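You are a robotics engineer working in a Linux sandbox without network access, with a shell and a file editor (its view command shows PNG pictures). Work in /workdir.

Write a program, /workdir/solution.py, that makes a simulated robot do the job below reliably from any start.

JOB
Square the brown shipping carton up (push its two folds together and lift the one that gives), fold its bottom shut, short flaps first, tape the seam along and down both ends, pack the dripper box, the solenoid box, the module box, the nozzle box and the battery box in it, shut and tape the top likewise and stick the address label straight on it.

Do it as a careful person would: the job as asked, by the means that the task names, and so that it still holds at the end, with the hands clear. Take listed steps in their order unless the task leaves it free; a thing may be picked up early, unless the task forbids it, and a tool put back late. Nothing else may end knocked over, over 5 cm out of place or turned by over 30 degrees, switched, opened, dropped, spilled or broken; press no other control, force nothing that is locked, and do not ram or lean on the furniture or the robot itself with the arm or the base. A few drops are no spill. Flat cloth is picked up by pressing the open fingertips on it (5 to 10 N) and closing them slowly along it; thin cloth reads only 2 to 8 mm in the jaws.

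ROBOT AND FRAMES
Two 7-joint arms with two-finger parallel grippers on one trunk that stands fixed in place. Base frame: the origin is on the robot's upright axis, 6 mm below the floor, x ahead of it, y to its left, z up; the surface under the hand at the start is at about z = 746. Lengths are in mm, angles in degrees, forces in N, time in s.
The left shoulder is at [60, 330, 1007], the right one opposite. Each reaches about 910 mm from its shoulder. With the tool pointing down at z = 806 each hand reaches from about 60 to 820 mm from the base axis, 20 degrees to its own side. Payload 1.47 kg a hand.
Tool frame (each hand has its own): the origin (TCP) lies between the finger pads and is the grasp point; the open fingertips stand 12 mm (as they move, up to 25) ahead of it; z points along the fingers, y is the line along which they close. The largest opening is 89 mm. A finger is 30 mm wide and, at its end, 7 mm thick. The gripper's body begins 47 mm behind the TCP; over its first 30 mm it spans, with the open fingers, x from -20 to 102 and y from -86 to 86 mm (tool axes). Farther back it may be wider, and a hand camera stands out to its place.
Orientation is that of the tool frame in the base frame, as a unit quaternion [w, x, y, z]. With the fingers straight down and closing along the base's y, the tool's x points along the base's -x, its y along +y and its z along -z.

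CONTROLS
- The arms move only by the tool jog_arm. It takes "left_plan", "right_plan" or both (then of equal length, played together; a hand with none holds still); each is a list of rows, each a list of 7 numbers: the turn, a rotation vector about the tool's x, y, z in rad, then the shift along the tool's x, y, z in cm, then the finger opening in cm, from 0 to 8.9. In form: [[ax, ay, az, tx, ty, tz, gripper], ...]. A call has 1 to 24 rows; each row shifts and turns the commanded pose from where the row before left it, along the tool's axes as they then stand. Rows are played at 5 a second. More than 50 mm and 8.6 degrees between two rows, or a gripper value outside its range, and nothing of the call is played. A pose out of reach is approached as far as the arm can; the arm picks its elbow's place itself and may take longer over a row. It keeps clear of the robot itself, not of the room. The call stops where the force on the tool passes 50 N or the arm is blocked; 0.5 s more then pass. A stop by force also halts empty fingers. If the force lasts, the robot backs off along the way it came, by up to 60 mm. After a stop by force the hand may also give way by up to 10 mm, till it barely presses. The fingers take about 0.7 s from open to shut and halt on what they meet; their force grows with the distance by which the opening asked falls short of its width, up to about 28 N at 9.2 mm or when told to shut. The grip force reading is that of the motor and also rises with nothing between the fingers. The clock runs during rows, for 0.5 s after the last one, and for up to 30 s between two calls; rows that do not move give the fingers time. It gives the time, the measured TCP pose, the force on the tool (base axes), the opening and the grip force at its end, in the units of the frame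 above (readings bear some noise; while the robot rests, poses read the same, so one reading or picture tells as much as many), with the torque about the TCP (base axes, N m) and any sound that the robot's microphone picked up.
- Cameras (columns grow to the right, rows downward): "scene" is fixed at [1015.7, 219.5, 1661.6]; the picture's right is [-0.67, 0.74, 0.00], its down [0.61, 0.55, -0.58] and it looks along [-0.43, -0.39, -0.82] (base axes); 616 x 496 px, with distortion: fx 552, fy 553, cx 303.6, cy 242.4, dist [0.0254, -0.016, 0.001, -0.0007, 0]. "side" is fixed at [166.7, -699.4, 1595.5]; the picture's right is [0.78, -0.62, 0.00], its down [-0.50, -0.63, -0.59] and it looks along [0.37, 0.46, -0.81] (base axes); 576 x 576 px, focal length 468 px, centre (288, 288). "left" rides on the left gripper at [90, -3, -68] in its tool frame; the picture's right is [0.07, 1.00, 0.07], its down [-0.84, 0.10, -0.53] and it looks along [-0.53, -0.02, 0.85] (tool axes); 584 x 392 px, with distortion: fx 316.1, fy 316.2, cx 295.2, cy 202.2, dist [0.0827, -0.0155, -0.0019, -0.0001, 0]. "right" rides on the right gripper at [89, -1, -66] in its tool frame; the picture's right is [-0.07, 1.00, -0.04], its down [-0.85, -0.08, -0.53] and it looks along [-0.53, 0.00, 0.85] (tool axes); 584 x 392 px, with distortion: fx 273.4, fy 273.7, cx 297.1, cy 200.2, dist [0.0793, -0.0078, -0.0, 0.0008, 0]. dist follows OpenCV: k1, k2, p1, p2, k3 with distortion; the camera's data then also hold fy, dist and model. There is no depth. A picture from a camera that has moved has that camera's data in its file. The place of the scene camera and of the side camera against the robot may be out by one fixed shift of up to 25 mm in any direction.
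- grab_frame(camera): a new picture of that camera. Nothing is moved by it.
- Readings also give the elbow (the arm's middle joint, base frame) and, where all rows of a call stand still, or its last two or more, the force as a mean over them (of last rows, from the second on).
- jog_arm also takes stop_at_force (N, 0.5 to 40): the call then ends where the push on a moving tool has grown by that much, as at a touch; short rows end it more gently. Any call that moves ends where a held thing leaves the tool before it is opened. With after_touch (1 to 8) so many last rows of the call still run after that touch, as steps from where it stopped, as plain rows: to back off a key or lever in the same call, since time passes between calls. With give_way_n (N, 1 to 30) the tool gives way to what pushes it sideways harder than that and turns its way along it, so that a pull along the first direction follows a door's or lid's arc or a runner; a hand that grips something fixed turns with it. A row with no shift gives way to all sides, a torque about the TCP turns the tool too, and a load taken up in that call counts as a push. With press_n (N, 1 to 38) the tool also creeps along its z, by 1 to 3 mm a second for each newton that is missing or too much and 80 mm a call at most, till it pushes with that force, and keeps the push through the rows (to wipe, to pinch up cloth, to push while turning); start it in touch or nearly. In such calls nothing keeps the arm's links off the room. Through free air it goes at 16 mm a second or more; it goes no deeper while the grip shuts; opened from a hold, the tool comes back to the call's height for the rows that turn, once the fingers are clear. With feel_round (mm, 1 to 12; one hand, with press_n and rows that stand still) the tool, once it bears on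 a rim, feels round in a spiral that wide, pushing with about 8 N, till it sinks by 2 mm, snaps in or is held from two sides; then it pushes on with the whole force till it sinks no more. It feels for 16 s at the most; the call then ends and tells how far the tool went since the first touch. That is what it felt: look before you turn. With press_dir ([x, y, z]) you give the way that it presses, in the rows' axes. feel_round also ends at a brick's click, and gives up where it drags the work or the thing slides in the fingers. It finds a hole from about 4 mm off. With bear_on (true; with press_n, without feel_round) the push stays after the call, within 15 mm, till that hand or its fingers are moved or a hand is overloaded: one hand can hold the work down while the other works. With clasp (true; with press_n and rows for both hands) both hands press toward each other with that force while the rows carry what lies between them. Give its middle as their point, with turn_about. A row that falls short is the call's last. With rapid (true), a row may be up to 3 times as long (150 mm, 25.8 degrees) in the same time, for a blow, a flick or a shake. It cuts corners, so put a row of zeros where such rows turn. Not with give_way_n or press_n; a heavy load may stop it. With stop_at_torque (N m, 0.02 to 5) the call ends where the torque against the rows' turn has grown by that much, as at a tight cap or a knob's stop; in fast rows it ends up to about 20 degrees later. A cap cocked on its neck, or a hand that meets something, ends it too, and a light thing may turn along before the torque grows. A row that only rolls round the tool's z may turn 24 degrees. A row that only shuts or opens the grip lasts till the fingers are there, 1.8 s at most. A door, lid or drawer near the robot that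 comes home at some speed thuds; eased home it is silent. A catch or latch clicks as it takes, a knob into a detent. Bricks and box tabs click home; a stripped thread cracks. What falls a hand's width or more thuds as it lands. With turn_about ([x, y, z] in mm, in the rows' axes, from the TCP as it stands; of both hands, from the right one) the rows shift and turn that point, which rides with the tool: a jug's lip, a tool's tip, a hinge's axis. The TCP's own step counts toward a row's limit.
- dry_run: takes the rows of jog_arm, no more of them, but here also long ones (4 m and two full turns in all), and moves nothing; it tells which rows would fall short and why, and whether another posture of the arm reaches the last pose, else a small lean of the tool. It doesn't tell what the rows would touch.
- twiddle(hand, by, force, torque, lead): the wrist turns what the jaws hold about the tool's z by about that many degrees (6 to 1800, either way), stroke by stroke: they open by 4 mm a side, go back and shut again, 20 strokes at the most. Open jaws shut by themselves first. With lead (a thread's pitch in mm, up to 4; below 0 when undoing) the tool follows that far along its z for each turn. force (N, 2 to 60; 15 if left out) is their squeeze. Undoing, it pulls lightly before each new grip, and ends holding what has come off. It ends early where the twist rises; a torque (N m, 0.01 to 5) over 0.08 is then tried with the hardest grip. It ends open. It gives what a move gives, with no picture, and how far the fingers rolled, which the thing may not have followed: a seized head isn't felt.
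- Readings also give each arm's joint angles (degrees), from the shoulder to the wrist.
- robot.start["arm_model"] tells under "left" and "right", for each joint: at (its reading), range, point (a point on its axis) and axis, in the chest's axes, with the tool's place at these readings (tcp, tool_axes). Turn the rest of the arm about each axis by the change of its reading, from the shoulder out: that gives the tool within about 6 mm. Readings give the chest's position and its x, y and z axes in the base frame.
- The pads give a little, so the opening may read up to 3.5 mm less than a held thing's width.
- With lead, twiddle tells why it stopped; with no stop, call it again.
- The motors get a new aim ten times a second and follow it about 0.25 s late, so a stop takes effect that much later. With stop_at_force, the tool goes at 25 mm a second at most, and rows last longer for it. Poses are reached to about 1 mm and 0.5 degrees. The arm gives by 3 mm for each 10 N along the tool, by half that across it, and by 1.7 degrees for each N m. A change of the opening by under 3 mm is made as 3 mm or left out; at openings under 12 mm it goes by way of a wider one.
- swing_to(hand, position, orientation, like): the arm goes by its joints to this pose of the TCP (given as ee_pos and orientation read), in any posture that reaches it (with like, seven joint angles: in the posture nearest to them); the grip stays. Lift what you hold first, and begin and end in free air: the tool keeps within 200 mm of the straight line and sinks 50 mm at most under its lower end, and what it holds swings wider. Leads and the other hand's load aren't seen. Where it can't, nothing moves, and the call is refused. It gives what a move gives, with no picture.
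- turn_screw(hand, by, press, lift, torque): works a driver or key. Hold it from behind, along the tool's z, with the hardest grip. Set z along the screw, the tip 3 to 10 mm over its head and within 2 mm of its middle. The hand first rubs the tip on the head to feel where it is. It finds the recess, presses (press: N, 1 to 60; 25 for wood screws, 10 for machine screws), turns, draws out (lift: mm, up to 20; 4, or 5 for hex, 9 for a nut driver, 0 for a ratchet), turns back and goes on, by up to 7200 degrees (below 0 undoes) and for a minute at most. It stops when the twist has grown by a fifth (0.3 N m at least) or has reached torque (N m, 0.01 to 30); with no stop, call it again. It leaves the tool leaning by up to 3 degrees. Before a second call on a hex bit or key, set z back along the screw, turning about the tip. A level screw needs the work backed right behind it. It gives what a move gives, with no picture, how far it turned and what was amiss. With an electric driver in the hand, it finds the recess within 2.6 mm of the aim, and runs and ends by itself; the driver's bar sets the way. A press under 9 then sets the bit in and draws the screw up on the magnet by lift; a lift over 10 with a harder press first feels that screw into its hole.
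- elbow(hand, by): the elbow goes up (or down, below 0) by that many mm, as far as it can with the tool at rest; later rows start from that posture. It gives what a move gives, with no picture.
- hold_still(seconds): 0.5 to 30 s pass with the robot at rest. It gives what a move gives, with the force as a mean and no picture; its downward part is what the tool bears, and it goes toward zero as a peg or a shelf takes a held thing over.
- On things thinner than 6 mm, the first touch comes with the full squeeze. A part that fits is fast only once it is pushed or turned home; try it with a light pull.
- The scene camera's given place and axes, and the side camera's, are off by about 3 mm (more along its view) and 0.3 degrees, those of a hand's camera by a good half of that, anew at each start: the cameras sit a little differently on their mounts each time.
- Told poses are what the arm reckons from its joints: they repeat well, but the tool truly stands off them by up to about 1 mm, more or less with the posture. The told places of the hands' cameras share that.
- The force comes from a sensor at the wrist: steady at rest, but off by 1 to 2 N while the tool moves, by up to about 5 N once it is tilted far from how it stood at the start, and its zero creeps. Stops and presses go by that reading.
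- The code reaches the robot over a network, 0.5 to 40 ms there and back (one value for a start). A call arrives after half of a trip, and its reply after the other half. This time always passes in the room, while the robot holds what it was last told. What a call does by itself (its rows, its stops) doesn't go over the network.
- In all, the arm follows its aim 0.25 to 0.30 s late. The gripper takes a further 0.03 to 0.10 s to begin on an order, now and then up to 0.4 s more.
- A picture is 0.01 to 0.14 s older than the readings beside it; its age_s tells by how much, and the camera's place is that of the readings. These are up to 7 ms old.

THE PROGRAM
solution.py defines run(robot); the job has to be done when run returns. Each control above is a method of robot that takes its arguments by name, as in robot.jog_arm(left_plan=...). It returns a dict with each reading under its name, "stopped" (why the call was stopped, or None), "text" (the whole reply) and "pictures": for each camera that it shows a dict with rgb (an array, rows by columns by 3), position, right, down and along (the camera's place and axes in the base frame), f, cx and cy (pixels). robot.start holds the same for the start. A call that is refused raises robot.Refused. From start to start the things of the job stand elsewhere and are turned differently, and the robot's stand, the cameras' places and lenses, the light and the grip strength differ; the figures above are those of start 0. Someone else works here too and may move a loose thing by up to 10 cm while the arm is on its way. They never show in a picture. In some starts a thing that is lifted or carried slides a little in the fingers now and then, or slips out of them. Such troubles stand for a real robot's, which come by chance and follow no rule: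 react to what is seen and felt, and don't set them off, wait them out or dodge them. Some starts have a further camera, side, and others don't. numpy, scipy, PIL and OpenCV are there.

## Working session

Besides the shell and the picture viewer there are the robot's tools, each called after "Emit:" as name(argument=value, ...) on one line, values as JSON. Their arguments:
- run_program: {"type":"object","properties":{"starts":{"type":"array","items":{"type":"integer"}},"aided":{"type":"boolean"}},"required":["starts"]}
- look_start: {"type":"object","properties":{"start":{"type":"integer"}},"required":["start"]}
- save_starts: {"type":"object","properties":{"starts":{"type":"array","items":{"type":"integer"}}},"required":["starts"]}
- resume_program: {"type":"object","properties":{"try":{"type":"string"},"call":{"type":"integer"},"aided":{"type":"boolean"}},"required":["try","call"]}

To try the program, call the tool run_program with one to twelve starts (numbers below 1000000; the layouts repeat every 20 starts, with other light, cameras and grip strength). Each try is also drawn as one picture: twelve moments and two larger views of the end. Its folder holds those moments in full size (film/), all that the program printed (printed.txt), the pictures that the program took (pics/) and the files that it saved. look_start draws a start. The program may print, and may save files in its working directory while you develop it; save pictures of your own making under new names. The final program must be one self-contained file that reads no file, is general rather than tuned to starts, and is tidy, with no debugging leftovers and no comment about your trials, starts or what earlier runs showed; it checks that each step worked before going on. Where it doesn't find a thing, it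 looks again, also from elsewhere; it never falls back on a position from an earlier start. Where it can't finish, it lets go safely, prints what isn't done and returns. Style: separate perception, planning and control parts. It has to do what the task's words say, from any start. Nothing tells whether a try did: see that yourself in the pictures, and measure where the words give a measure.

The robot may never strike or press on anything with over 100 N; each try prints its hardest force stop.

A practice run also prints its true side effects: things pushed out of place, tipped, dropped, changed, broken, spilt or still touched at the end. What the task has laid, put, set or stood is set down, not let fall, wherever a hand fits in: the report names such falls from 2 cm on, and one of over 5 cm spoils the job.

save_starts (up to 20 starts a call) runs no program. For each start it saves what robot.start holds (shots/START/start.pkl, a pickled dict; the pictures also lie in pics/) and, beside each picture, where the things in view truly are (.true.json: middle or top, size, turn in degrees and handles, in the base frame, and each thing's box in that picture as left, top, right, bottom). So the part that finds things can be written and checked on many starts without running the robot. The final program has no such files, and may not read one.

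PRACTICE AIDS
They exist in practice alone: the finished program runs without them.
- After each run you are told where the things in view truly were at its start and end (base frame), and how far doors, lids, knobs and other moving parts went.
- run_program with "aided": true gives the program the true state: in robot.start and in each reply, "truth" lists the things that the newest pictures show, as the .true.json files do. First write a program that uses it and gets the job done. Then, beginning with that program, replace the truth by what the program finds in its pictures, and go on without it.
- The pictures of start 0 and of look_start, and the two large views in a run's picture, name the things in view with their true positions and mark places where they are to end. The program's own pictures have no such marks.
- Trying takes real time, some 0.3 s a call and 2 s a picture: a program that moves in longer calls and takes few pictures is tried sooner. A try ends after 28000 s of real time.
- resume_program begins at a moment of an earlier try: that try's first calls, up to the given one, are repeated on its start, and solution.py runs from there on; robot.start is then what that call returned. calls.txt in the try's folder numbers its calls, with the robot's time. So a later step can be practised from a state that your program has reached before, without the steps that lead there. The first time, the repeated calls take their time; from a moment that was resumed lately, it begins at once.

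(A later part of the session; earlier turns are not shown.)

```bash
cd /workdir && cat parts/10_geometry.py parts/30_planning.py
```

```text
"""Erect, pack, tape and label a shipping carton with two arms.

The file has five parts: geometry, perception, planning, control and the job itself.
Lengths are in mm, angles in degrees and forces in N, all in the robot's base frame.
"""
import contextlib
import copy
import itertools
import math
from collections import namedtuple
from functools import lru_cache, partial

import cv2
import numpy as np
from scipy import ndimage, optimize
from scipy.spatial import distance
from scipy.spatial.transform import Rotation

# ======================================================================================
# GEOMETRY
# ======================================================================================

LEFT, RIGHT = "left", "right"
OTHER = {LEFT: RIGHT, RIGHT: LEFT}
OUTWARD = {LEFT: -1, RIGHT: 1}
X, Y, Z = np.eye(3)
WIDE = 89.0

Pose = namedtuple("Pose", "p R g")
Pose.__doc__ = "Place of the TCP, axes of the tool (columns) and finger opening."


class Failed(Exception):
    """A step of the job cannot be done or did not work."""


def score_of(pair):
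    return pair[0]


def vec(*values):
    return np.array(values, float)


def norm(v):
    return float(np.linalg.norm(v))


def unit(v):
    return np.asarray(v, float) / norm(v)


def sind(angle):
    return math.sin(math.radians(angle))


def cosd(angle):
    return math.cos(math.radians(angle))


def heading(yaw):
    return vec(cosd(yaw), sind(yaw), 0)


def yaw_of(v):
    return math.degrees(math.atan2(v[1], v[0]))


def wrap(angle, period=360.0):
    return (angle + period / 2) % period - period / 2


def at_height(p, z):
    return vec(p[0], p[1], z)


def rot(axis, angle):
    return Rotation.from_rotvec(unit(axis) * math.radians(angle)).as_matrix()


def frame(z, x):
    """Axes with the given z and with x as near to the given one as can be."""
    z = unit(z)
    x = unit(x - z * np.dot(x, z))
    return np.column_stack([x, np.cross(z, x), z])


def angle_between(Ra, Rb):
    return math.degrees(Rotation.from_matrix(Ra.T @ Rb).magnitude())


def shifted(pose, by):
    return pose._replace(p=pose.p + by)


def opened(pose, opening):
    return pose._replace(g=opening)


def turned(pose, R, about):
    return Pose(about + R @ (pose.p - about), R @ pose.R, pose.g)


def tip_reach(opening):
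    """How far the fingertips stand ahead of the TCP; they swing on 55 mm links."""
    return math.sqrt(55.0 ** 2 - (opening / 2 - 9.5) ** 2) - 29.6


def tip_pose(point, R, opening=0.0, x=0.0, y=0.0):
    """The pose that brings the spot (x, y) of the plane of the fingertips to a point."""
    return Pose(point - R @ vec(x, y, tip_reach(opening)), R, opening)


def touching(point, normal, R, opening=0.0):
    """The pose in which the fingertips touch a plane, their middle right over a point of it."""
    proud = np.abs(normal @ R[:, :2]) @ vec(15, opening / 2 + 7)
    return tip_pose(point + normal * proud, R, opening)


def densify(starts, paths, step, turn):
    """Cut the paths of one or two hands into equally many rows that are short enough."""
    rows = {hand: [] for hand in paths}
    last = dict(starts)
    for i in range(max(map(len, paths.values()))):
        goal = {hand: path[min(i, len(path) - 1)] for hand, path in paths.items()}
        count = max(1, *(math.ceil(max(norm(goal[h].p - last[h].p) / step,
                                       angle_between(last[h].R, goal[h].R) / turn) - 1e-6) for h in paths))
        for hand in paths:
            a, b = last[hand], goal[hand]
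            twist = Rotation.from_matrix(a.R.T @ b.R).as_rotvec()
            for t in np.arange(1, count + 1) / count:
                rows[hand].append(Pose(a.p + (b.p - a.p) * t, a.R @ Rotation.from_rotvec(twist * t).as_matrix(), b.g))
        last = goal
    return rows


class Block(namedtuple("Block", "centre R half")):
    """A cuboid: its middle, its axes (columns) and half of its size along each."""

    def distance(self, points):
        beyond = np.abs((points - self.centre) @ self.R) - self.half
        return np.linalg.norm(np.maximum(beyond, 0), axis=-1) + np.minimum(beyond.max(-1), 0)

    def corners(self):
        return self.centre + np.array(list(itertools.product((-1, 1), repeat=3))) * self.half @ self.R.T

    def points(self, pitch):
        ticks = [np.linspace(-h, h, 1 + math.ceil(2 * h / pitch)) for h in self.half]
        return self.centre + np.array(list(itertools.product(*ticks))) @ self.R.T

    @property
    def yaw(self):
        return yaw_of(self.R[:, 0])

    def at(self, x, y, z):
        return self.centre + self.R @ vec(x, y, z)

    def relative_to(self, pose):
        return Block(pose.R.T @ (self.centre - pose.p), pose.R.T @ self.R, self.half)

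    def carried_by(self, pose):
        return Block(pose.p + pose.R @ self.centre, pose.R @ self.R, self.half)

    def carrier(self, centre, R, opening=0.0):
        """For a block given in the tool's frame, the pose that brings it to a place."""
        return Pose(centre - R @ self.R.T @ self.centre, R @ self.R.T, opening)


def spanning(x, y, z, origin=np.zeros(3), R=np.eye(3)):
    """The block that covers three ranges of a frame."""
    ranges = np.array([x, y, z], float)
    return Block(origin + R @ ranges.mean(1), R, np.abs(ranges[:, 1] - ranges[:, 0]) / 2)


def hand_blocks(opening):
    """The gripper in the tool's frame: tips, fingers, knuckles, then body, plug, camera and wrist."""
    tip, inner, outer = tip_reach(opening), opening / 2, 52 + 0.38 * opening
    jaws = [spanning((-15, 15), (side * inner, side * y), z)
            for y, z in ((inner + 7, (tip - 9, tip)), (inner + 13, (-47, tip - 9)), (outer, (-80, -33 - opening * .2)))
            for side in (-1, 1)]
    return jaws + [spanning((-23, 23), (-51, 51), (-155, -47)), spanning((-57, 37), (-20, 20), (-119, -83)),
                   spanning((73, 110), (-13, 13), (-100, -66)), spanning((-38, 38), (-38, 38), (-295, -119))]


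# The carton's frame lies in the middle of its four walls: x along the seam, from left to right, z up.
END, SIDE, LID = 112.0, 92.0, 48.0
FLAP, SHORT_HINGE, LONG_HINGE = 90.0, 42.0, 46.0
LYING, STANDING, UPRIGHT = 93.0, 137.0, 49.0
FLAT_HALF, TAPE = vec(201, 137, 6), 24.0

# The tape gun's frame, as it lies: x along the handle toward the roller, z down.
GUN_HALF, GUN_GRIP, GUN_ROLL, GUN_ROLLER = vec(154, 63, 29), vec(-58, 16.5, 0), vec(38, -9, 0), vec(143, 52, 0)

# The label's x runs from its free end toward the back of the feeder.
LABEL_HALF, FEEDER_HALF, LABEL_BEND = vec(57, 45.5, 0.2), vec(59, 60, 37.5), 38.0

BOX_SIZES = {"dripper": vec(80, 50, 40), "solenoid": vec(75, 44, 44), "module": vec(70, 45, 34),
             "nozzle": vec(65, 42, 30), "battery": vec(60, 54, 22)}


def placed(point, z, yaw, half):
    return Block(at_height(point, z), rot(Z, yaw), half)


def carton_at(point, z, yaw):
    return placed(point, z, yaw, vec(END, SIDE, LID))


def gun_blocks(gun):
    """The handle, the roll and the nose."""
    return [spanning(x, y, (-29, 29), gun.centre, gun.R)
            for x, y in (((-154, -16), (3, 30)), ((-17, 93), (-39, 45)), ((8, 68), (-64, 45)), ((93, 156), (0, 65)))]


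def feeder_under(label):
    return Block(label.at(25.5, 0, -FEEDER_HALF[2]), label.R, FEEDER_HALF)


# ======================================================================================
# PLANNING
# ======================================================================================

class Arm:
    """Kinematics and bulk of one arm. Every method works on many postures at once."""

    HAND_BALLS = np.array([
        (0, -28, -68, 25), (0, 28, -68, 25), (0, -20, -112, 33), (0, 20, -112, 33), (-42, 0, -101, 22),
        (0, 0, -160, 46), (0, 0, -210, 42), (0, 0, -260, 46), (92, 0, -83, 19), (60, 0, -106, 10)], float)
    ARM_RADII = vec(65, 62, 66, 55, 46, 52, 50, 50, 58, 50)

    def __init__(self, model, chest):
        self.rest = vec(*model["at"])
        self.limits = np.array(model["range"], float)
        self.points = np.array(model["point"], float) + chest
        self.axes = np.array([unit(a) for a in model["axis"]])
        self.tcp = vec(*model["tcp"]) + chest
        self.tool = Rotation.from_matrix(np.array(model["tool_axes"]).T).as_matrix()
        self.skew = [np.cross(np.eye(3), a) for a in self.axes]
        self.shoulder = self.points[0]
        spread = np.random.default_rng(0).uniform(-1, 1, (72, 7))
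        self.seeds = vec(0, 0, 0, 110, 0, 50, 0) + spread * vec(130, 70, 130, 50, 150, 90, 160)

    def forward(self, q):
        """TCP, tool axes, and each joint's point and axis."""
        R = np.broadcast_to(np.eye(3), q.shape[:-1] + (3, 3))
        t = np.zeros(q.shape[:-1] + (3,))
        angles = np.radians(q - self.rest)[..., None, None]
        points, axes = [], []
        for i, K in enumerate(self.skew):
            points.append(R @ self.points[i] + t)
            axes.append(R @ self.axes[i])
            a = angles[..., i, :, :]
            R = R @ (np.eye(3) + np.sin(a) * K + (1 - np.cos(a)) * (K @ K))
            t = points[-1] - R @ self.points[i]
        return R @ self.tcp + t, R @ self.tool, np.stack(points, -2), np.stack(axes, -2)

    def converge(self, q, pose, rounds):
        """Move postures to a pose by the least joint motion, as the robot's own control does."""
        for _ in range(rounds):
            p, R, points, axes = self.forward(q)
            error = np.hstack([(pose.p - p) / 300, Rotation.from_matrix(pose.R @ R.transpose(0, 2, 1)).as_rotvec()])
            size = np.linalg.norm(error, axis=1)
            if size.max() < 2e-3:
                break
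            error *= np.minimum(1, 0.4 / np.maximum(size, 1e-9))[:, None]
            Jt = np.concatenate([np.cross(axes, p[:, None] - points) / 300, axes], 2)
            change = Jt @ np.linalg.solve(Jt.transpose(0, 2, 1) @ Jt + 1e-3 * np.eye(6), error[..., None])
            q = np.clip(q + np.degrees(change[..., 0]), self.limits[:, 0], self.limits[:, 1])
        return q, size < 6e-3

    def postures(self, pose, near):
        """A spread of different postures that reach a pose."""
        q, good = self.converge(np.vstack([near, self.seeds]), pose, 40)
        q = q[good]
        return q[np.sort(np.unique(np.round(q / 12), axis=0, return_index=True)[1])]

    def follow(self, q, rows):
        """The postures along the rows from each starting posture, and whether each got through."""
        trail, good = [], np.ones(len(q), bool)
        for pose in rows:
            q = q.copy()
            if good.any():
                q[good], good[good.copy()] = self.converge(q[good], pose, 5)
            trail.append(q)
        return np.stack(trail, 1), good

    def balls(self, q, opening, load=None):
        """Centres and radii of balls that cover the arm, the hand and what it carries."""
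        p, R, points, axes = self.forward(q)
        shoulder, upper, elbow, wrist = (points[..., i, :] for i in (0, 2, 3, 4))
        along = axes[..., 4, :] * np.sign(np.sum(axes[..., 4, :] * (wrist - elbow), -1, keepdims=True))
        crank, tube = elbow - 75 * axes[..., 3, :], wrist - 235 * along
        arm = np.stack([(shoulder + upper) / 2, upper * .8 + shoulder * .2, elbow + 20 * axes[..., 3, :], crank, (crank + tube) / 2,
                        wrist - 275 * along, wrist - 200 * along, wrist - 110 * along, wrist, p - 290 * R[..., 2]], -2)
        fingers = [(0, side * (opening / 2 + 4), tip_reach(opening) - back, 13) for side in (-1, 1) for back in (14, 38)]
        knuckles = [(0, side * (40 + opening * .38), -46 - opening * .2, 13) for side in (-1, 1)]
        local = np.vstack([self.HAND_BALLS, knuckles, fingers] + ([] if load is None else [load]))
        hand = p[..., None, :] + local[:, :3] @ np.swapaxes(R, -1, -2)
        return np.concatenate([arm, hand], -2), np.concatenate([self.ARM_RADII, local[:, 3]])

    def self_clearance(self, centres, radii):
        """Gap between the hand and the arm's own column, upper arm and forearm."""
        n = len(self.ARM_RADII)
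        gaps = np.linalg.norm(centres[..., n:, None, :] - centres[..., None, :n - 3, :], axis=-1)
        gaps = (gaps - radii[n:, None] - radii[None, :n - 3]).min((-1, -2))
        offset = centres[..., n - 4:, :] - self.shoulder
        offset[..., 2] = np.maximum(offset[..., 2], 0)
        return np.minimum(gaps, (np.linalg.norm(offset, axis=-1) - radii[n - 4:] - 85).min(-1))


Bulk = namedtuple("Bulk", "centres radii late", defaults=(False,))
Bulk.__doc__ = "The balls of an arm in one or more postures; if `late`, they count only at the end of a path."


class MotionPlanner:
    """Chooses postures and ways that keep the arms within their ranges and off the room.

    `other` is the bulk of the other arm. `touched` names the obstacles, or the other hand,
    that the hand itself is meant to come close to; the arm still keeps off them.
    """

    def __init__(self, start):
        chest = vec(*start["chest position"])
        self.arms = {hand: Arm(start["arm_model"][hand], chest) for hand in OTHER}
        self.obstacles = {"mast": Block(chest, np.eye(3), vec(40, 40, 900))}
        self.loads = {LEFT: None, RIGHT: None}

    def supposing(self, loads=(), **obstacles):
        """A planner for a later time, when loads and obstacles have changed; None stands for a thing that is gone."""
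        later = copy.copy(self)
        later.loads = {**self.loads, **dict(loads)}
        later.obstacles = {name: block for name, block in {**self.obstacles, **obstacles}.items() if block}
        return later

    @staticmethod
    def rows(path, start=None):
        return densify({0: start or path[0]}, {0: path}, 35, 8)[0]

    def bulk(self, hand, postures, opening):
        few = postures[np.unique(np.linspace(0, len(postures) - 1, 7).astype(int))]
        return Bulk(*self.arms[hand].balls(few, opening, self.loads[hand]))

    def clearance(self, hand, q, opening, other=None, touched=()):
        arm, links = self.arms[hand], len(Arm.ARM_RADII)
        centres, radii = arm.balls(q, opening, self.loads[hand])
        gap = arm.self_clearance(centres, radii)
        for theirs in [] if other is None else other.centres:
            apart = distance.cdist(centres.reshape(-1, 3), theirs).reshape(centres.shape[:-1] + (len(theirs),))
            if OTHER[hand] in touched:
                apart[..., links:, links:] = np.inf
            gap = np.minimum(gap, (apart - radii[:, None] - other.radii).min((-1, -2)))
        for name, block in self.obstacles.items():
            count = links if name in touched else None
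            gap = np.minimum(gap, (block.distance(centres[..., :count, :]) - radii[:count]).min(-1))
        return gap

    def rate(self, hand, starts, rows, other=None, touched=()):
        """Score the rows as played from each starting posture; above zero means safe."""
        arm = self.arms[hand]
        trail, good = arm.follow(starts, rows)
        score = np.full(len(starts), -1e3)
        if good.any():
            q = trail[good]
            gap = self.clearance(hand, q, rows[-1].g, None if other and other.late else other, touched).min(1)
            gap = np.minimum(gap, self.clearance(hand, q[:, -1], rows[-1].g, other, touched))
            slack = np.minimum(q - arm.limits[:, 0], arm.limits[:, 1] - q).min((1, 2))
            jump = np.abs(np.diff(np.concatenate([starts[good, None], q], 1), axis=1)).max((1, 2))
            bend = q[..., 3].min(1)
            score[good] = np.min([gap, 1.5 * (slack - 4), 2.5 * (26 - jump), bend - 32], 0)
        return score, trail

    def straight_way(self, hand, q, here, path, other, beside, touched):
        """Poses that lead from here to the start of a path without a change of posture, or None."""
        for rise in (None, 0, 90):
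            top = max(here.p[2], path[0].p[2]) + (rise or 0)
            way = [pose._replace(p=at_height(pose.p, top)) for pose in (here, path[0]) if rise is not None] + path[:1]
            score, trail = self.rate(hand, q[None], self.rows(way, here), other)
            if score[0] > 10:
                return way if self.rate(hand, trail[:, -1], self.rows(path), beside, touched)[0][0] > 10 else None
        return None

    def joint_way(self, hand, start, goal, opening, other):
        """Postures that lead from start to goal by straight moves of the joints, or None."""
        arm = self.arms[hand]
        ends = self.clearance(hand, np.array([start, goal]), opening, other)

        def clear(a, b, gap_a, gap_b):
            t = np.linspace(0, 1, 25)
            q = a[..., None, :] + (b - a)[..., None, :] * t[:, None]
            wanted = np.minimum(20, np.minimum(gap_a - 2 + 60 * t, gap_b - 2 + 60 * (1 - t)))
            return (self.clearance(hand, q, opening, other) >= wanted).all(-1)

        if clear(start, goal, *ends):
            return [goal]
        random = np.random.default_rng(0)
        for spread in (15, 30, 50, 80):
            via = start + (goal - start) * random.uniform(0, 1, (120, 1)) + random.normal(0, spread, (120, 7))
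            via = np.clip(via, arm.limits[:, 0] + 8, arm.limits[:, 1] - 8)
            via = via[(self.clearance(hand, via, opening, other) > 25) & (via[:, 3] > 40)]
            if len(via):
                via = via[clear(start, via, ends[0], 99) & clear(via, goal, 99, ends[1])]
            if len(via):
                length = np.linalg.norm(via - start, axis=1) + np.linalg.norm(via - goal, axis=1)
                return [via[length.argmin()], goal]
        return None

    def best_trails(self, hand, path, near, other=None, touched=()):
        """The series of postures in which a path can be played, the best first, with their scores."""
        arm = self.arms[hand]
        starts = arm.postures(path[0], near)
        if not len(starts):
            return [], []
        score, trail = self.rate(hand, starts, self.rows(path), other, touched)
        elbow = arm.forward(trail)[2][..., 3, 2].min(1) - arm.shoulder[2]
        merit = np.minimum(score, 25) + elbow / 25 - np.abs(starts - near)[:, :6].sum(1) / 45
        order = [i for i in np.argsort(-merit) if score[i] > 0]
        return trail[order], score[order]

    def expected_bulk(self, hand, path, near, touched):
        """The room that an arm will most likely take up on a path."""
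        trails = self.best_trails(hand, path, near, None, touched)[0]
        return self.bulk(hand, trails[0], path[-1].g) if len(trails) else None

    def pairing(self, holding, working, near, touched):
        """The margin, and the right arm's bulk, with which it works while the left stays at the end of its path."""
        ends, scores = self.best_trails(LEFT, holding, self.arms[LEFT].rest, None, touched)
        best = 0, None
        for trail, score in zip(*self.best_trails(RIGHT, working, near, None, touched)) if len(ends) else ():
            if min(score, 18) > best[0]:
                bulk = Bulk(*self.arms[RIGHT].balls(trail[::3], 0, self.loads[RIGHT]), late=True)
                margin = min(score, np.minimum(scores, self.clearance(LEFT, ends[:, -1], 0, bulk, touched)).max())
                best = max(best, (margin, bulk), key=score_of)
        return best

    def margin(self, hand, path, touched=()):
        """How safely an arm could play a path in its best posture."""
        return max(self.best_trails(hand, path, self.arms[hand].rest, None, touched)[1], default=0)
```

```bash
cd /workdir && cat parts/40_moves.py
```

```text
Stage = namedtuple("Stage", "paths step touch", defaults=(40.0, None))
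Stage.__doc__ = "Paths by hand, played together at `step` mm a row; a force of `touch` ends them."


def whole(stages):
    paths = {}
    for stage in stages:
        for hand, path in stage.paths.items():
            paths.setdefault(hand, []).extend(path)
    return paths


def both(pose_of, *arguments):
    """The same path for either hand: one pose for each tuple of arguments."""
    return {hand: [pose_of(hand, *values) for values in arguments] for hand in OTHER}


def sweep(first, last, step=10):
    return np.linspace(first, last, 1 + math.ceil(abs(last - first) / step))


def leaning(x, lean):
    """Tool axes with the fingers down, tipped by an angle toward x, the side of the camera."""
    return frame(x * sind(lean) - Z * cosd(lean), x)


def viewing_poses(target, reach, direction, near):
    """Poses from which a hand's camera sees a point along a direction, those most like a given pose first."""
    camera, sight = vec(90, 0, -67), rot(Y, -24)
    turns = [frame(direction, heading(yaw)) @ sight.T for yaw in range(0, 360, 45)]
    turns.sort(key=lambda R: angle_between(R, near.R))
    return [Pose(target - unit(direction) * reach - R @ camera, R, WIDE) for R in turns]


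def upright_turns(near):
    return sorted((leaning(heading(yaw), 0) for yaw in range(0, 360, 45)), key=lambda R: angle_between(R, near.R))


def room_at(points, bench, things):
    """How far points lie from the nearest thing, and within the bench's edges."""
    inside = (bench.half - np.abs((points - bench.centre) @ bench.R))[..., :2].min(-1)
    return np.min([thing.distance(points) for thing in things], 0), inside


def free_spots(bench, things, near, radius):
    """Points of the bench with room around them, the roomier and nearer ones first."""
    points = Block(bench.at(0, 0, bench.half[2]), bench.R, bench.half * (1, 1, 0)).points(20)
    room = np.minimum(*room_at(points + Z * 5, bench, things))
    order = np.argsort(np.linalg.norm((points - near)[:, :2], axis=1) / 4 - np.minimum(room, radius + 40))
    return points[order[room[order] > radius]]


def spread_out(places, ideal, scale, suits, most):
    """Some suitable places that differ from each other, from the one nearest to an ideal on."""
    chosen = []
    for place in sorted(map(np.array, places), key=lambda place: norm((place - ideal) / scale)):
        if len(chosen) < most and all(norm((place - other) / scale) > 0.8 for other in chosen) and suits(place):
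            chosen.append(place)
            yield place


@lru_cache(maxsize=None)
def hand_points(opening):
    return np.vstack([part.points(10 if i < 4 else 25) for i, part in enumerate(hand_blocks(opening))])


def hand_gap(poses, blocks):
    """The least distance between the gripper, in some poses, and some blocks."""
    points = np.vstack([pose.p + hand_points(round(pose.g)) @ pose.R.T for pose in poses])
    return min((block.distance(points).min() for block in blocks), default=np.inf)


def from_above(pose, height=110):
    return [shifted(pose, Z * height), pose]


def dragged(flat, goal):
    """The flat carton on its way to a place; it has shifted before it has turned much."""
    return [placed(flat.centre + (goal.centre - flat.centre) * min(1, 2.5 * share), flat.centre[2],
                   flat.yaw + wrap(goal.yaw - flat.yaw) * share ** 1.5, FLAT_HALF) for share in np.linspace(0, 1, 11)]


def dragging_stages(flat, goal, flips):
    """Two fingertips pin the flat carton and slide it along."""
    aside = -90 - flat.yaw - wrap(goal.yaw - flat.yaw) / 2

    def finger(hand, carton, above=0):
        out = OUTWARD[hand] * heading(carton.yaw + aside)
        return touching(carton.at(0, 0, FLAT_HALF[2] + above) + 100 * out, Z, frame(-Z - 0.4 * out, np.cross(Z, out) * flips[hand]))

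    return [Stage(both(finger, (flat, 90), (flat, 3))),
            Stage(both(finger, *[(carton, 3) for carton in dragged(flat, goal)]), 8),
            Stage(both(finger, (goal, 90)))]


def fold_offsets(flat, things):
    """For each hand, how far from the middle of its fold the fingers have the best room."""
    def room(hand, offset):
        point = flat.at(OUTWARD[hand] * (flat.half[0] + 14), offset, -flat.half[2])
        return min(hand_gap([tip_pose(point, leaning(flat.R[:, 1], 0))], things), 12)

    return {hand: max((0, -24, 24), key=partial(room, hand)) for hand in OTHER}


def squaring_stages(flat, slide, flips, offsets):
    """Push the folds together, lift the right one, and bend the walls past square so that they stay up.

    The carton slides to the right as it rises, which leaves the left hand room to lean away from it.
    """
    u, v = flat.R[:, 0], flat.R[:, 1]

    def finger(hand, angle, along, up, tilt):
        fold = flat.at(slide * min(1, (1 - cosd(angle)) / (1 - cosd(80))) - flat.half[0], offsets[hand], 2 - flat.half[2])
        R = rot(v, OUTWARD[hand] * tilt) @ frame(-Z, v * flips[hand])
        return tip_pose(fold + u * along + Z * up, R, y=-7 * OUTWARD[hand] * np.sign(R[:, 1] @ u))

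    def at_fold(hand, angle, squeeze=0, above=0):
        if hand == RIGHT:
            return finger(hand, angle, 222 + 180 * cosd(angle) - squeeze, 180 * sind(angle) - 6 + above, 0)
        tilt = np.clip(angle - 35, 0, 45)
        return finger(hand, angle, squeeze, 14 * sind(tilt) + above, tilt)

    def at_wall(angle, radius, tilt=45):
        return finger(RIGHT, 90, 222 + radius * cosd(angle), radius * sind(angle), tilt)

    def on_top(angle, above=0):
        return finger(RIGHT, 90, 180 + 184 * cosd(angle), 184 * sind(angle) + 12 + above, 45)

    return [
        Stage(both(at_fold, (2, -7, 90), (2, -7, 16))),
        Stage(both(at_fold, (2, -7)), 5, 5),
        Stage(both(at_fold, (2, 15)), 4),
        Stage(both(at_fold, (5, 15), (8, 14), (12, 10), (16, 7), (20, 4), (30, 2)), 5),
        Stage(both(at_fold, *[(angle,) for angle in sweep(35, 80, 5)]), 12),
        Stage({RIGHT: [at_wall(80, 174, tilt) for tilt in (15, 30, 45)]
               + [at_wall(angle, 170) for angle in sweep(85, 100, 5)] + [on_top(110)]}, 10),
        Stage({LEFT: [at_fold(LEFT, 80, -10), at_fold(LEFT, 80, -80, 65), at_fold(LEFT, 80, -130, 210)]}),
        Stage({RIGHT: [on_top(angle) for angle in sweep(115, 136, 5)]}, 8),
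        Stage({RIGHT: [on_top(angle) for angle in sweep(130, 95, 5)] + [on_top(70, 50)]}, 12)]


def tipping_stages(start, goal, level, azimuth, turn, flip):
    """Clasp the carton by its end walls, lift it, tip it about its length and set it down."""

    def clasp(hand, share, z, gap):
        u = heading(start.yaw + wrap(goal.yaw - start.yaw) * min(1, 2 * share))
        up = rot(-u, azimuth + turn * share) @ Z
        centre = at_height(start.centre + (goal.centre - start.centre) * min(1, 2 * share), z)
        return tip_pose(centre + OUTWARD[hand] * u * (END + 1 + gap), frame(-OUTWARD[hand] * u - up, up * flip), 60, x=15 * flip)

    first, high, last = start.centre[2], level + 180, goal.centre[2]
    return [
        Stage(both(clasp, (0, first + 70, 50), (0, first, 22))),
        Stage(both(clasp, (0, first, -7)), 6),
        Stage(both(clasp, (0, first + 10, -7), *[(share, high, -7) for share in np.linspace(0, 1, 16)], (1, last + 7, -7)), 15),
        Stage(both(clasp, (1, last - 10, -7)), 3, 2),
        Stage(both(clasp, (1, last, 14)), 7),
        Stage(both(clasp, (1, last + 15, 25), (1, last + 70, 50)))]


def tipping_variants(start, goal, level, turn):
    """Ways to tip the carton; hands that end low stay nearly upright, to keep the knuckles off the bench."""
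    ends = (30, 15) if goal.centre[2] - level < LYING - 10 else (60, 45, 30) if turn > 0 else (30, 45, 60)
    return [tipping_stages(start, goal, level, math.copysign(end, turn) - turn, turn, flip) for flip in (-1, 1) for end in ends]


class Flaps:
    """Paths for folding the upper flaps of the carton and for holding them shut.

    A push from the side would only shove the light carton away. So a fingertip bears down on the
    flap's edge, which pins the carton, and leads it inward till the flap can be pressed from above.
    Each such path begins over the edge, and its second pose is on the edge.
    """

    def __init__(self, carton):
        self.carton = carton
        self.u, self.n = carton.R[:, 0], carton.R[:, 1]
        self.low = leaning(self.u * cosd(33) - self.n * sind(33), 55)

    def point(self, out, angle, radius, along=0):
        """A point of the flap of the wall that faces `out`."""
        reach, hinge = (END, SHORT_HINGE) if abs(out @ self.u) > 0.5 else (SIDE, LONG_HINGE)
        return self.carton.at(along, 0, hinge) + out * (reach - 1) + (Z * cosd(angle) - out * sind(angle)) * radius

    def on_face(self, out, angle, R, along=0):
        normal = out * cosd(angle) + Z * sind(angle)
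        return touching(self.point(out, angle, 60, along) + 2 * normal, normal, R)

    def by_edge(self, out, along, turn_at):
        path = [tip_pose(self.point(out, angle, FLAP - sunk, along), turn_at(angle))
                for angle, sunk in ((0, 5), (8, 5), (16, 4), (24, 3), (32, 2), (42, 1))]
        return [shifted(path[0], Z * 40)] + path

    def short(self, hand, angle):
        def turn_at(angle):
            return leaning(self.u, -OUTWARD[hand] * min(10 + angle * 0.4, 25))

        out = OUTWARD[hand] * self.u
        return self.by_edge(out, 0, turn_at) + [self.on_face(out, a, turn_at(a)) for a in sweep(70, angle)]

    def off_short(self, hand, angle):
        path = self.short(hand, angle)
        return path[:6:-1] + [shifted(path[6], Z * 55 + OUTWARD[hand] * self.u * 30)]

    def across_short(self, above):
        """Wide open over both short flaps, leaning back from the far long flap."""
        back = 2 + np.clip(above - 15, 0, 50) / 2
        return touching(self.carton.at(0, -back, SHORT_HINGE + 2 + above), Z, leaning(self.n, 12), WIDE)

    def far(self):
        def turn_at(angle):
            return rot(self.u, -min(14 + angle * 0.4, 30)) @ frame(self.u * 0.55 - Z, self.n)

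        return self.by_edge(self.n, -65, turn_at) + [self.on_face(self.n, a, turn_at(a), -65) for a in (60, 75, 90)]

    def near(self):
        """It ends with the fingertip across the seam, holding both long flaps."""
        def turn_at(angle):
            return leaning(self.n, 10 - angle / 9)

        return (self.by_edge(-self.n, 45, turn_at)
                + [tip_pose(self.point(-self.n, angle, FLAP, 45), turn_at(angle)) for angle in (58, 74, 90)])

    def on_seam(self, above):
        return tip_pose(self.carton.at(-80, 0, LID + above), self.low, 56, x=-15)

    def on_corner(self, above):
        return tip_pose(self.carton.at(-80, 66, LID + above), self.low, 0, x=-15)

    def to_seam(self):
        return [shifted(self.far()[-1], Z * 35), self.on_seam(35), self.on_seam(0)]

    def to_corner(self):
        return [self.on_seam(20), self.on_corner(20), self.on_corner(0)]

    def left_path(self):
        """All that the left hand does from the long flaps on till the seam is taped."""
        return self.far() + self.to_seam() + self.to_corner()


def gun_grasps(gun):
    """The hand leans toward the handle's end, so that the handle comes to rest under the gripper."""
    return [Pose(gun.at(*GUN_GRIP), leaning(gun.R[:, 0], lean), 56) for lean in (44, 36, 28)]


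def gun_as_held():
    gun = Block(np.zeros(3), rot(X, 180), GUN_HALF)
    return gun.relative_to(Pose(gun.at(*GUN_GRIP), leaning(X, 46), 0))


def gun_balls(held):
    spots = ((38, -9, 62), (100, 30, 32), (138, 45, 32), (-100, 15, 22), (-135, 15, 22))
    return np.array([[*held.at(x, y, 0), radius] for x, y, radius in spots])


class TapeRun:
    """The way of the gun's roller: up the right wall, along the seam and down the left wall.

    A place on it is the distance to the left of the carton's middle, the height over the lid,
    and the slope of the handle.
    """

    WALL, TAB, STEEP, SHALLOW = END + 14, -42.0, 85, 42

    def __init__(self, carton, held):
        self.carton, self.held = carton, held
        self.ahead = -carton.R[:, 0]

    def pose(self, along, up, slope):
        x = -self.ahead * cosd(slope) - Z * sind(slope)
        y = self.ahead * sind(slope) - Z * cosd(slope)
        R = np.column_stack([x, y, np.cross(x, y)])
        return self.held.carrier(self.carton.at(-along, 0, LID + up) - R @ GUN_ROLLER, R)

    def place(self, pose):
        offset = self.held.carried_by(pose).at(*GUN_ROLLER) - self.carton.at(0, 0, LID)
        return offset @ self.ahead, offset[2]

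    def lead_in(self):
        return [self.pose(-self.WALL - gap, up, self.STEEP) for gap, up in ((55, 40), (30, self.TAB), (7, self.TAB))]

    def climb(self, wall):
        places = ((wall, -2), (wall + 4, 4), (wall + 12, 7), (-85, 7))
        return [self.pose(along, up, self.STEEP) for along, up in places]

    def first_half(self, top):
        return [self.pose(10, top, self.STEEP)]

    def second_half(self, top):
        places = ((105, top), (118, 8), (127, 2), (133, -8), (133, -18))
        return ([self.pose(10 + 95 * share, top, self.STEEP + (self.SHALLOW - self.STEEP) * share) for share in np.arange(1, 8) / 8]
                + [self.pose(along, up, self.SHALLOW) for along, up in places])

    def descent(self, wall):
        return [self.pose(wall, self.TAB, self.SHALLOW)]

    def cut(self):
        """Raising the handle while going back over the carton draws the blade through the tape."""
        return [self.pose(*place) for place in ((150, self.TAB, self.SHALLOW), (150, -20, self.SHALLOW), (165, 30, self.SHALLOW),
                                                (150, 70, self.STEEP), (-60, 80, self.STEEP))]

    def path(self):
        return (self.lead_in() + self.climb(-self.WALL) + self.first_half(7) + self.second_half(7)
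                + self.descent(self.WALL) + self.cut())


class Packing:
    """Where the boxes go, and how the hand gets there between the raised flaps.

    The camera points along the carton. The hand then fits only with its fingertips in a small range,
    which shifts with its lean, so some boxes are pushed to their places after they are set down.
    """

    def __init__(self, carton, packed):
        self.carton, self.packed = carton, packed
        self.floor = 6 - LID

    def target(self, name, half):
        aside = SIDE - 5 - half[1]
        if name == "battery":
            under = self.packed["nozzle"]
            return (under.centre - self.carton.centre) @ self.carton.R + Z * (under.half[2] + half[2])
        places = {"dripper": (END - 9 - half[0], 0), "solenoid": (-30, aside), "module": (-30, -aside), "nozzle": (-30, 0)}
        return vec(*places[name], self.floor + half[2])

    def setting_pose(self, name, held, opening):
        """The pose that sets a held box down as near to its place as the hand fits."""
        R = self.carton.R @ rot(Z, 0 if held.R[0, 0] > 0 else 180)
        pose = held.carrier(self.carton.at(*self.target(name, held.half)), R, opening)
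        tips = (pose.p + pose.R[:, 2] * tip_reach(opening) - self.carton.centre) @ self.carton.R
        middle = vec(2.1 * math.degrees(math.asin(pose.R[:, 2] @ self.carton.R[:, 0])) - 26, 0, tips[2])
        play = vec(16, SIDE - 59 - 0.38 * opening, 0)
        return shifted(pose, self.carton.R @ (np.clip(tips, middle - play, middle + play) - tips))

    def overhead(self, pose):
        return pose._replace(p=at_height(pose.p, self.carton.centre[2] + STANDING + 75))

    def pushing_path(self, name, box):
        """Over the box, down behind it and onward with shut fingers; None if it needs no push."""
        here = (box.centre - self.carton.centre) @ self.carton.R
        way = self.target(name, box.half) - here
        axis = 0 if name == "dripper" else 1
        if name in ("nozzle", "battery") or abs(way[axis]) < 7:
            return None
        ahead = np.eye(3)[axis] * np.sign(way[axis])

        def finger(advance, height):
            along, across, _ = here + ahead * (advance - box.half[axis] - (15, 13)[axis])
            R = leaning(self.carton.R[:, 0], (along + 32) / 2.1)
            return touching(self.carton.at(along, across, self.floor + height), Z, R)

        over, length = 2 * box.half[2] + 10, abs(way[axis])
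        path = [finger(-6, over), finger(-6, 6), finger(length, 6), finger(length - 8, 6), finger(length - 20, over)]
        return [self.overhead(path[0]), *path, self.overhead(path[-1])]


def box_grasps(box, neighbours, leans, crosswise=False):
    """Grips across a box's width, or its length, for which the fingers have room."""
    grasps = []
    for lean, axis, sign, offset in itertools.product(leans, (0, 1) if crosswise else (0,), (1, -1), (0, -12, 12)):
        x, width = box.R[:, axis] * sign, 2 * box.half[1 - axis]
        if lean > 20 and not crosswise:
            offset = -12 - offset / 3
        spot = box.at(0, 0, max(3 - box.half[2], box.half[2] - 27)) + x * offset
        pose = touching(spot, Z, leaning(x, lean), min(width, WIDE))
        for opening in (min(width + 22, WIDE), width + 13, width + 7):
            if width + 7 <= opening <= WIDE and hand_gap([opened(pose, opening)], neighbours) > 2:
                grasps.append(opened(pose, opening))
                break
    return grasps


def pinching(point, ahead, pitch, flip):
    """The pose that holds the label by its end, so that the spot where it bends is at a point."""
    R = frame(ahead * cosd(pitch) - Z * sind(pitch), np.cross(Z, ahead) * flip)
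    return tip_pose(point - R[:, 2] * (LABEL_BEND - 18), R)


def label_grasps(label):
    """Nearly level grips on the end of the label that stands out of the feeder."""
    return [pinching(label.at(LABEL_BEND - label.half[0], 0, 0), label.R[:, 0], pitch, flip)
            for pitch in (14, 22, 30, 38) for flip in (1, -1)]


class Labelling:
    """The label comes in from the left, its drooping end first, and lies down on one long flap."""

    def __init__(self, carton, side, flip):
        self.u, self.flip = carton.R[:, 0], flip
        self.place = Block(carton.at(0, side * 44, LID), carton.R, LABEL_HALF)

    def laying(self):
        end, free = LABEL_HALF[0], 2 * LABEL_HALF[0] - LABEL_BEND
        path = [pinching(self.place.at(end - free * cosd(slope), 0, free * sind(slope) + 1), self.u, 40, self.flip)
                for slope in sweep(54, 0)]
        return [shifted(path[0], Z * 50)] + path

    def leaving(self):
        pose = opened(self.laying()[-1], 14)
        return [pose, shifted(pose, -self.u * 26), shifted(pose, Z * 60 - self.u * 130)]

    def pressing(self, along, across=0, above=0):
        return touching(self.place.at(along, across, above), Z, leaning(self.u, -8))
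```

```bash
cd /workdir && cat parts/45_scene.py parts/55_lookout.py
```

```text
NEAR_CARTON = ("carton", "bench")
NEAR_THINGS = (*NEAR_CARTON, "gun", "feeder", *BOX_SIZES)
FLIPS = [{LEFT: left, RIGHT: right} for left in (1, -1) for right in (1, -1)]


def least(margins):
    """The least of some margins; they are worked out only as long as none rules the matter out."""
    result = np.inf
    for margin in margins:
        result = min(result, margin)
        if result <= 0:
            break
    return result


def first_good(rated, enough=16):
    """Of some pairs of a margin and a choice, the first with enough margin, or else the one with the most."""
    best = 0, None
    for pair in rated:
        best = max(best, pair, key=score_of)
        if best[0] >= enough:
            break
    return best


def chosen(rated, wanted, enough=14):
    margin, choice = first_good(rated, enough)
    if margin <= 0:
        raise Failed(f"there is no {wanted}")
    return choice


class Scene:
    """What is known about the things on the bench, and the choices of places and grips that follow from it."""

    def __init__(self, planner):
        self.planner, self.obstacles = planner, planner.obstacles
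        self.level = self.bench = self.carton = self.label = None
        self.packed = {}

    def things(self, *left_out):
        """The blocks of what stands on and around the bench."""
        return [part for name, block in self.obstacles.items() if name not in ("bench", "mast", *left_out)
                for part in (gun_blocks(block) if name == "gun" else [block])]

    def carton_bulk(self, carton, shut=False):
        height = carton.centre[2] - self.level
        width, top = (STANDING, SIDE + 2) if abs(height - LYING) < 10 else (SIDE + 4, LID if shut else STANDING)
        return spanning((-END - 4, END + 4), (-width, width), (-height, top), carton.centre, carton.R)

    def note_carton(self, carton, shut=False):
        self.carton, self.obstacles["carton"] = carton, self.carton_bulk(carton, shut)

    def margin(self, stages):
        """How safely both hands could play some stages. Fingers may pass the small things closely."""
        paths = whole(stages)
        gap = 3 * (hand_gap(paths[LEFT] + paths[RIGHT], self.things("carton")) - 1)
        return least(itertools.chain([gap], (self.planner.margin(hand, paths[hand], NEAR_THINGS) for hand in paths)))

    def safest(self, variants):
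        return first_good((self.margin(stages), stages) for stages in variants)

    # ---- the carton ----

    def squaring(self, flat):
        """The margin for squaring the carton where it lies, with the stages and the tube that comes of them."""
        goals, offsets = list(itertools.islice(self.work_places(STANDING), 2)), fold_offsets(flat, self.things("carton"))

        def rated():
            for slide in (130, 80):
                tube = carton_at(flat.at(slide + 30 + END - flat.half[0], 0, 0), self.level + LYING, flat.yaw)
                if abs(wrap(flat.yaw + 85)) < 42 and room_at(tube.centre, self.bench, [flat])[1] > 105:
                    margin, stages = self.safest(squaring_stages(flat, slide, flips, offsets) for flips in FLIPS)
                    if margin > 0:
                        yield min(margin, first_good(self.tipping(tube, goal, 90) for goal in goals)[0]), (stages, tube)

        return first_good(rated(), 10)

    def dragging(self, flat):
        """Stages that slide the flat carton to where it can be squared, or at least turn it toward that, and the place."""
        points = np.vstack([thing.points(15) for thing in self.things("carton", "wall", "back")])
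        points = points[points[:, 2] < self.level + 30]
        wanted, off = np.minimum(flat.distance(points) - 4, 2), wrap(flat.yaw + 85)

        def flat_at(place):
            return placed(place, flat.centre[2], place[2] - 85, FLAT_HALF)

        def suits(place):
            return (room_at(flat_at(place).centre, self.bench, [flat])[1] > 125
                    and all((carton.distance(points) > wanted).all() for carton in dragged(flat, flat_at(place))[:0:-1]))

        def rated():
            shifts = np.arange(-120, 121, 20)
            places = itertools.product(flat.centre[0] + shifts, flat.centre[1] + shifts, off + np.arange(-70, 71, 10))
            for goal in map(flat_at, spread_out(places, vec(490, -150, 0), vec(45, 45, 18), suits, 24)):
                margin = self.squaring(goal)[0] if abs(off) < 105 else 14
                if margin > 0:
                    ease, stages = self.safest(dragging_stages(flat, goal, flips) for flips in FLIPS)
                    yield min(margin, ease), (stages, goal)

        return chosen(rated(), "room to square the carton")

    def tipping(self, start, goal, turn):
        return self.safest(tipping_variants(start, goal, self.level, turn))

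    def taping(self, carton):
        """The margin that holding and taping leave the arms at a place of the carton, and the right arm's bulk."""
        gone = dict.fromkeys(BOX_SIZES if carton.centre[2] - self.level < LYING else ())
        planner = self.planner.supposing({RIGHT: gun_balls(gun_as_held())}, gun=None, carton=carton, **gone)
        return planner.pairing(Flaps(carton).left_path(), TapeRun(carton, gun_as_held()).path(),
                               planner.arms[RIGHT].rest, (*NEAR_CARTON, LEFT, RIGHT))

    def work_places(self, height):
        """Free places for the erect carton, from the one that suits two arms best on."""
        things, ring = self.things("carton"), Block(np.zeros(3), np.eye(3), vec(END + 12, STANDING, 0)).points(25)

        def suits(place):
            carton = carton_at(place, self.level + 20, place[2])
            return (room_at(carton.corners(), self.bench, things[:1])[1].min() > 15
                    and room_at(carton.centre + ring @ carton.R.T, self.bench, things)[0].min() > 12)

        places = itertools.product(range(390, 631, 15), range(-360, 1, 15), range(-100, -54, 5))
        return (carton_at(place, self.level + height, place[2])
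                for place in spread_out(places, vec(480, -165, -80), vec(45, 45, 9), suits, 40))

    def standing_place(self):
        """Where to stand the tube, so that both arms can shut and tape its bottom."""
        def margins(carton):
            yield self.tipping(self.carton, carton, 90)[0]
            yield self.taping(carton)[0]

        return chosen(((least(margins(carton)), carton) for carton in self.work_places(STANDING)), "place to work on the carton")

    def turning(self):
        """Where to lay the carton and then to set it upright for all the rest of the job, and which way to tip it."""
        def margins(lying, upright, turn):
            yield self.tipping(lying, upright, turn)[0]
            yield self.tipping(self.carton, lying, turn)[0]
            later = self.planner.supposing(carton=upright, **dict.fromkeys(BOX_SIZES))
            shaft = [Packing(upright, {}).overhead(Pose(upright.at(-30, 0, 0), leaning(upright.R[:, 0], 0), 50))]
            shaft += [shaft[0]._replace(p=upright.at(-30, across, -20)) for across in (0, 35, -35)]
            yield first_good((later.margin(hand, shaft, NEAR_CARTON), hand) for hand in OTHER)[0]
            yield first_good((later.margin(LEFT, [grasp], ("feeder", "bench")), grasp) for grasp in label_grasps(self.label))[0]
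            yield self.taping(upright)[0]

        plans = ((carton_at(upright.centre, self.level + LYING, upright.yaw), upright, turn)
                 for upright in self.work_places(UPRIGHT) for turn in (-90, 90))
        return chosen(((least(margins(*plan)), plan) for plan in plans), "room to turn the carton over")

    # ---- the boxes ----

    def packing_grips(self, name, box):
        """Margins, each with a hand and its grip, for taking a box from where it lies into the carton."""
        packing = Packing(self.carton, self.packed)
        grasps = box_grasps(box, self.things(name), (25, 12, 0) if name == "dripper" else (0, 5))
        for hand, grasp in itertools.product(OTHER, grasps):
            pose = packing.setting_pose(name, box.relative_to(grasp), 2 * box.half[1] + 7)
            paths = (from_above(grasp), [packing.overhead(pose), pose])
            yield least(self.planner.margin(hand, path, NEAR_THINGS) for path in paths), (hand, grasp)

    def relay(self, name, box):
        """A hand, its grip and its last pose, to move an awkward box to where it can be taken for packing."""
        grips = [(hand, grasp) for grasp in box_grasps(box, self.things(name), (0, 25, 45, 60), crosswise=True) for hand in OTHER
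                 if self.planner.margin(hand, from_above(grasp), NEAR_THINGS) > 4]
        spots = free_spots(self.bench, self.things(name), self.carton.at(-250, -40, 0), 62)

        def rated():
            for spot in spread_out(spots, spots[0], 80, lambda _: True, 8) if grips and len(spots) else ():
                for turn in (0, 45, -45, 90, -90):
                    goal = placed(spot, box.centre[2], box.yaw + turn, box.half)
                    if first_good(self.packing_grips(name, goal), 10)[0] >= 10:
                        for hand, grasp in grips:
                            pose = box.relative_to(grasp).carrier(goal.centre, goal.R, grasp.g)
                            if hand_gap([pose], self.things(name)) > 5:
                                yield self.planner.margin(hand, from_above(pose), NEAR_THINGS), (hand, grasp, pose)

        return chosen(rated(), f"way to get hold of the {name} box", 8)


BENCH_UNDER_SHOULDERS = 267     # a first guess, good to some cm; the height is then felt
WALL_GAP = 70                   # from the bench's left end to the wall
SURVEY_SPOTS = ((RIGHT, 510, -530), (RIGHT, 480, -180), (LEFT, 470, 190))
FURTHER_SPOTS = ((LEFT, 370, 170), (LEFT, 640, 100), (RIGHT, 640, -350), (RIGHT, 400, -620), (LEFT, 480, 320))


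class Lookout:
    """Takes the hands' cameras to the things, and keeps the scene up to date."""

    def __init__(self, hands, scene):
        self.hands, self.scene = hands, scene

    def picture(self, hand, target, reach, slant=0.0, bias=np.zeros(3)):
        """A picture of a point from above, slanting away from the shoulder at least as much as asked."""
        away = unit(at_height(target - self.hands.planner.arms[hand].shoulder, 0))
        self.hands.approach(hand, [[pose] for more in (0, 0.25, 0.6)
                                   for pose in viewing_poses(target, reach, away * (slant + more) + bias - Z, self.hands.aim[hand])])
        return self.hands.look(hand)

    def pictures(self, hand, target, reach, slant=0.0, bias=np.zeros(3)):
        """One picture of a point, then further ones from elsewhere for as long as they are wanted."""
        for farther, aside in ((0, 0 * X), (60, 0.3 * Y), (60, -0.3 * Y), (130, 0.25 * X)):
            with contextlib.suppress(NoWay):
                yield self.picture(hand, target, reach + farther, slant, bias + aside)

    def overviews(self, spots):
        for hand, x, y in spots:
            with contextlib.suppress(NoWay):
                yield self.picture(hand, vec(x, y, self.scene.level), 470, bias=X * (x - 390) / 650)

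    # ---- the whole bench ----

    def note_all(self, views):
        """Find all things in some views; returns the names of those that are not to be seen."""
        scene, level = self.scene, self.scene.level
        bench = scene.bench = find_bench(views, level)
        scene.label, gun = find_label(views, bench), find_gun(views, level)
        found = {"carton": find_flat_carton(views, level), "gun": gun, "leaflet": find_leaflet(views, bench),
                 "feeder": scene.label and feeder_under(scene.label),
                 **{name: find_box(views, name, level, [gun] if gun else []) for name in BOX_SIZES}}
        scene.obstacles.update({name: block for name, block in found.items() if block},
                               bench=bench._replace(half=bench.half + (10, 300, 0)),
                               back=spanning((bench.half[0], 3000), (-3000, 3000), (0, 3000), bench.centre, bench.R))
        return [name for name, block in found.items() if not block]

    def feel_level(self, views):
        """The height of the bench, by a touch on a bare spot of it."""
        hands = self.hands
        for spot in free_spots(self.scene.bench, self.scene.things(), vec(500, -100, 0), 45)[:120:4]:
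            hand, patch = LEFT if spot[1] > 0 else RIGHT, Block(spot, np.eye(3), vec(30, 30, 0)).points(6)
            if share(views, "wood", patch) < 0.97:
                continue
            poses = [tip_pose(spot, R) for R in upright_turns(hands.aim[hand])]
            try:
                pose = poses[hands.approach(hand, [from_above(pose, 120) for pose in poses], ("bench",))]
            except NoWay:
                continue
            hands.move({hand: shifted(pose, Z * 50)})
            touched = hands.move({hand: shifted(pose, -Z * 50)}, step=5, touch=3)
            level = hands.pose(hand).p[2] - tip_reach(0)
            hands.shift(hand, Z * 120)
            if touched:
                return level
        raise Failed("the height of the bench cannot be felt")

    def survey(self):
        hands, scene = self.hands, self.scene
        level = scene.level = hands.planner.arms[LEFT].shoulder[2] - BENCH_UNDER_SHOULDERS
        views = [hands.look(hand) for hand in OTHER]
        end = bench_edge(views, level, np.arange(56, 125.), np.arange(250, 1000, 4.))
        scene.obstacles.update(wall=spanning((end.distance + WALL_GAP, 3000), (-3000, 3000), (0, 3000), R=rot(Z, end.yaw)),
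                               bench=spanning((0, 3000), (-3000, 3000), (0, level + 110)),
                               back=spanning((620, 3000), (-3000, 3000), (0, level + 300)))
        views += self.overviews(SURVEY_SPOTS)
        self.note_all(views)
        scene.level = self.feel_level(views)
        further = self.overviews(FURTHER_SPOTS)
        while (missing := self.note_all(views)) and (view := next(further, None)):
            views.append(view)
        if set(missing) - {"leaflet"}:
            raise Failed("not to be seen: " + ", ".join(missing))

    # ---- single things ----

    def locate(self, name, find, free_hands, reach=320):
        """Look closely at a thing where it was last seen; if it is gone, look around for it."""
        def close_look(target):
            hand = min(free_hands, key=lambda hand: norm(target - self.hands.planner.arms[hand].shoulder) + 150 * OUTWARD[hand])
            return next(filter(None, map(find, self.pictures(hand, target, reach))), None)

        target = self.scene.obstacles[name].centre
        spots = [spot for spot in SURVEY_SPOTS[::-1] + FURTHER_SPOTS if spot[0] in free_hands]
        thing = close_look(target) or next(filter(None, map(find, self.overviews(spots))), None)
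        if not thing:
            raise Failed(f"the {name} is not to be seen")
        if norm(thing.centre - target) > 70:
            thing = close_look(thing.centre) or thing
        self.scene.obstacles[name] = thing
        return thing

    def flat_carton(self):
        return self.locate("carton", lambda view: find_flat_carton([view], self.scene.level), [RIGHT], 430)

    def gun(self):
        return self.locate("gun", lambda view: find_gun([view], self.scene.level), [RIGHT], 340)

    def label(self):
        scene = self.scene
        scene.label = self.locate("feeder", lambda view: find_label([view], scene.bench), [LEFT], 280)
        scene.obstacles["feeder"] = feeder_under(scene.label)
        return scene.label

    def box_in(self, name, view):
        view.cover([self.scene.obstacles["carton"]])
        return find_box([view], name, self.scene.level, [self.scene.obstacles["gun"]])

    def box(self, name):
        return self.locate(name, partial(self.box_in, name), list(OTHER))

    def carton(self, hand, state):
        """Find the erect carton anew; returns the picture and the angle by which the walls are askew."""
        scene, bulk = self.scene, self.scene.obstacles["carton"]
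        if state == "tube":
            views = self.pictures(hand, bulk.at(-40, 0, bulk.half[2]), 340, bias=bulk.R[:, 0] * 0.65)
        else:
            views = self.pictures(hand, bulk.at(0, 0, bulk.half[2]), 300, 0.22)
        for view in views:
            if found := fit_carton(view, state, scene.carton):
                scene.note_carton(found[0], state in ("shut", "taped"))
                return view, found[1]
        raise Failed(f"the carton is not to be seen as it should be now ({state})")

    def packed(self, hand, name):
        """Look into the carton for a box; returns it, or None."""
        scene = self.scene
        view = self.carton(hand, "open")[0]
        foot = scene.carton.at(*Packing(scene.carton, scene.packed).target(name, np.zeros(3)))[2]
        box = find_box([view], name, foot, [scene.obstacles["gun"]])
        return box if box and scene.obstacles["carton"].distance(box.centre) < -10 else None

    def tape_holds(self):
        """Whether the flaps stay shut, with tape along the seam and down both ends."""
        view = self.carton(LEFT, "taped")[0]
        carton = self.scene.carton
        u, n = carton.R[:, 0], carton.R[:, 1]
        checks = [shows_tape(view, (carton.at(-100, 0, LID), carton.at(100, 0, LID)), n)]
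        for hand, side in OUTWARD.items():
            tab = carton.at(side * END, 0, LID - 20), carton.at(side * END, 0, LID - 36)
            with contextlib.suppress(NoWay):
                checks.append(shows_tape(self.picture(hand, tab[0], 260, bias=-side * u * 0.7), tab, n))
        return all(checks)
```

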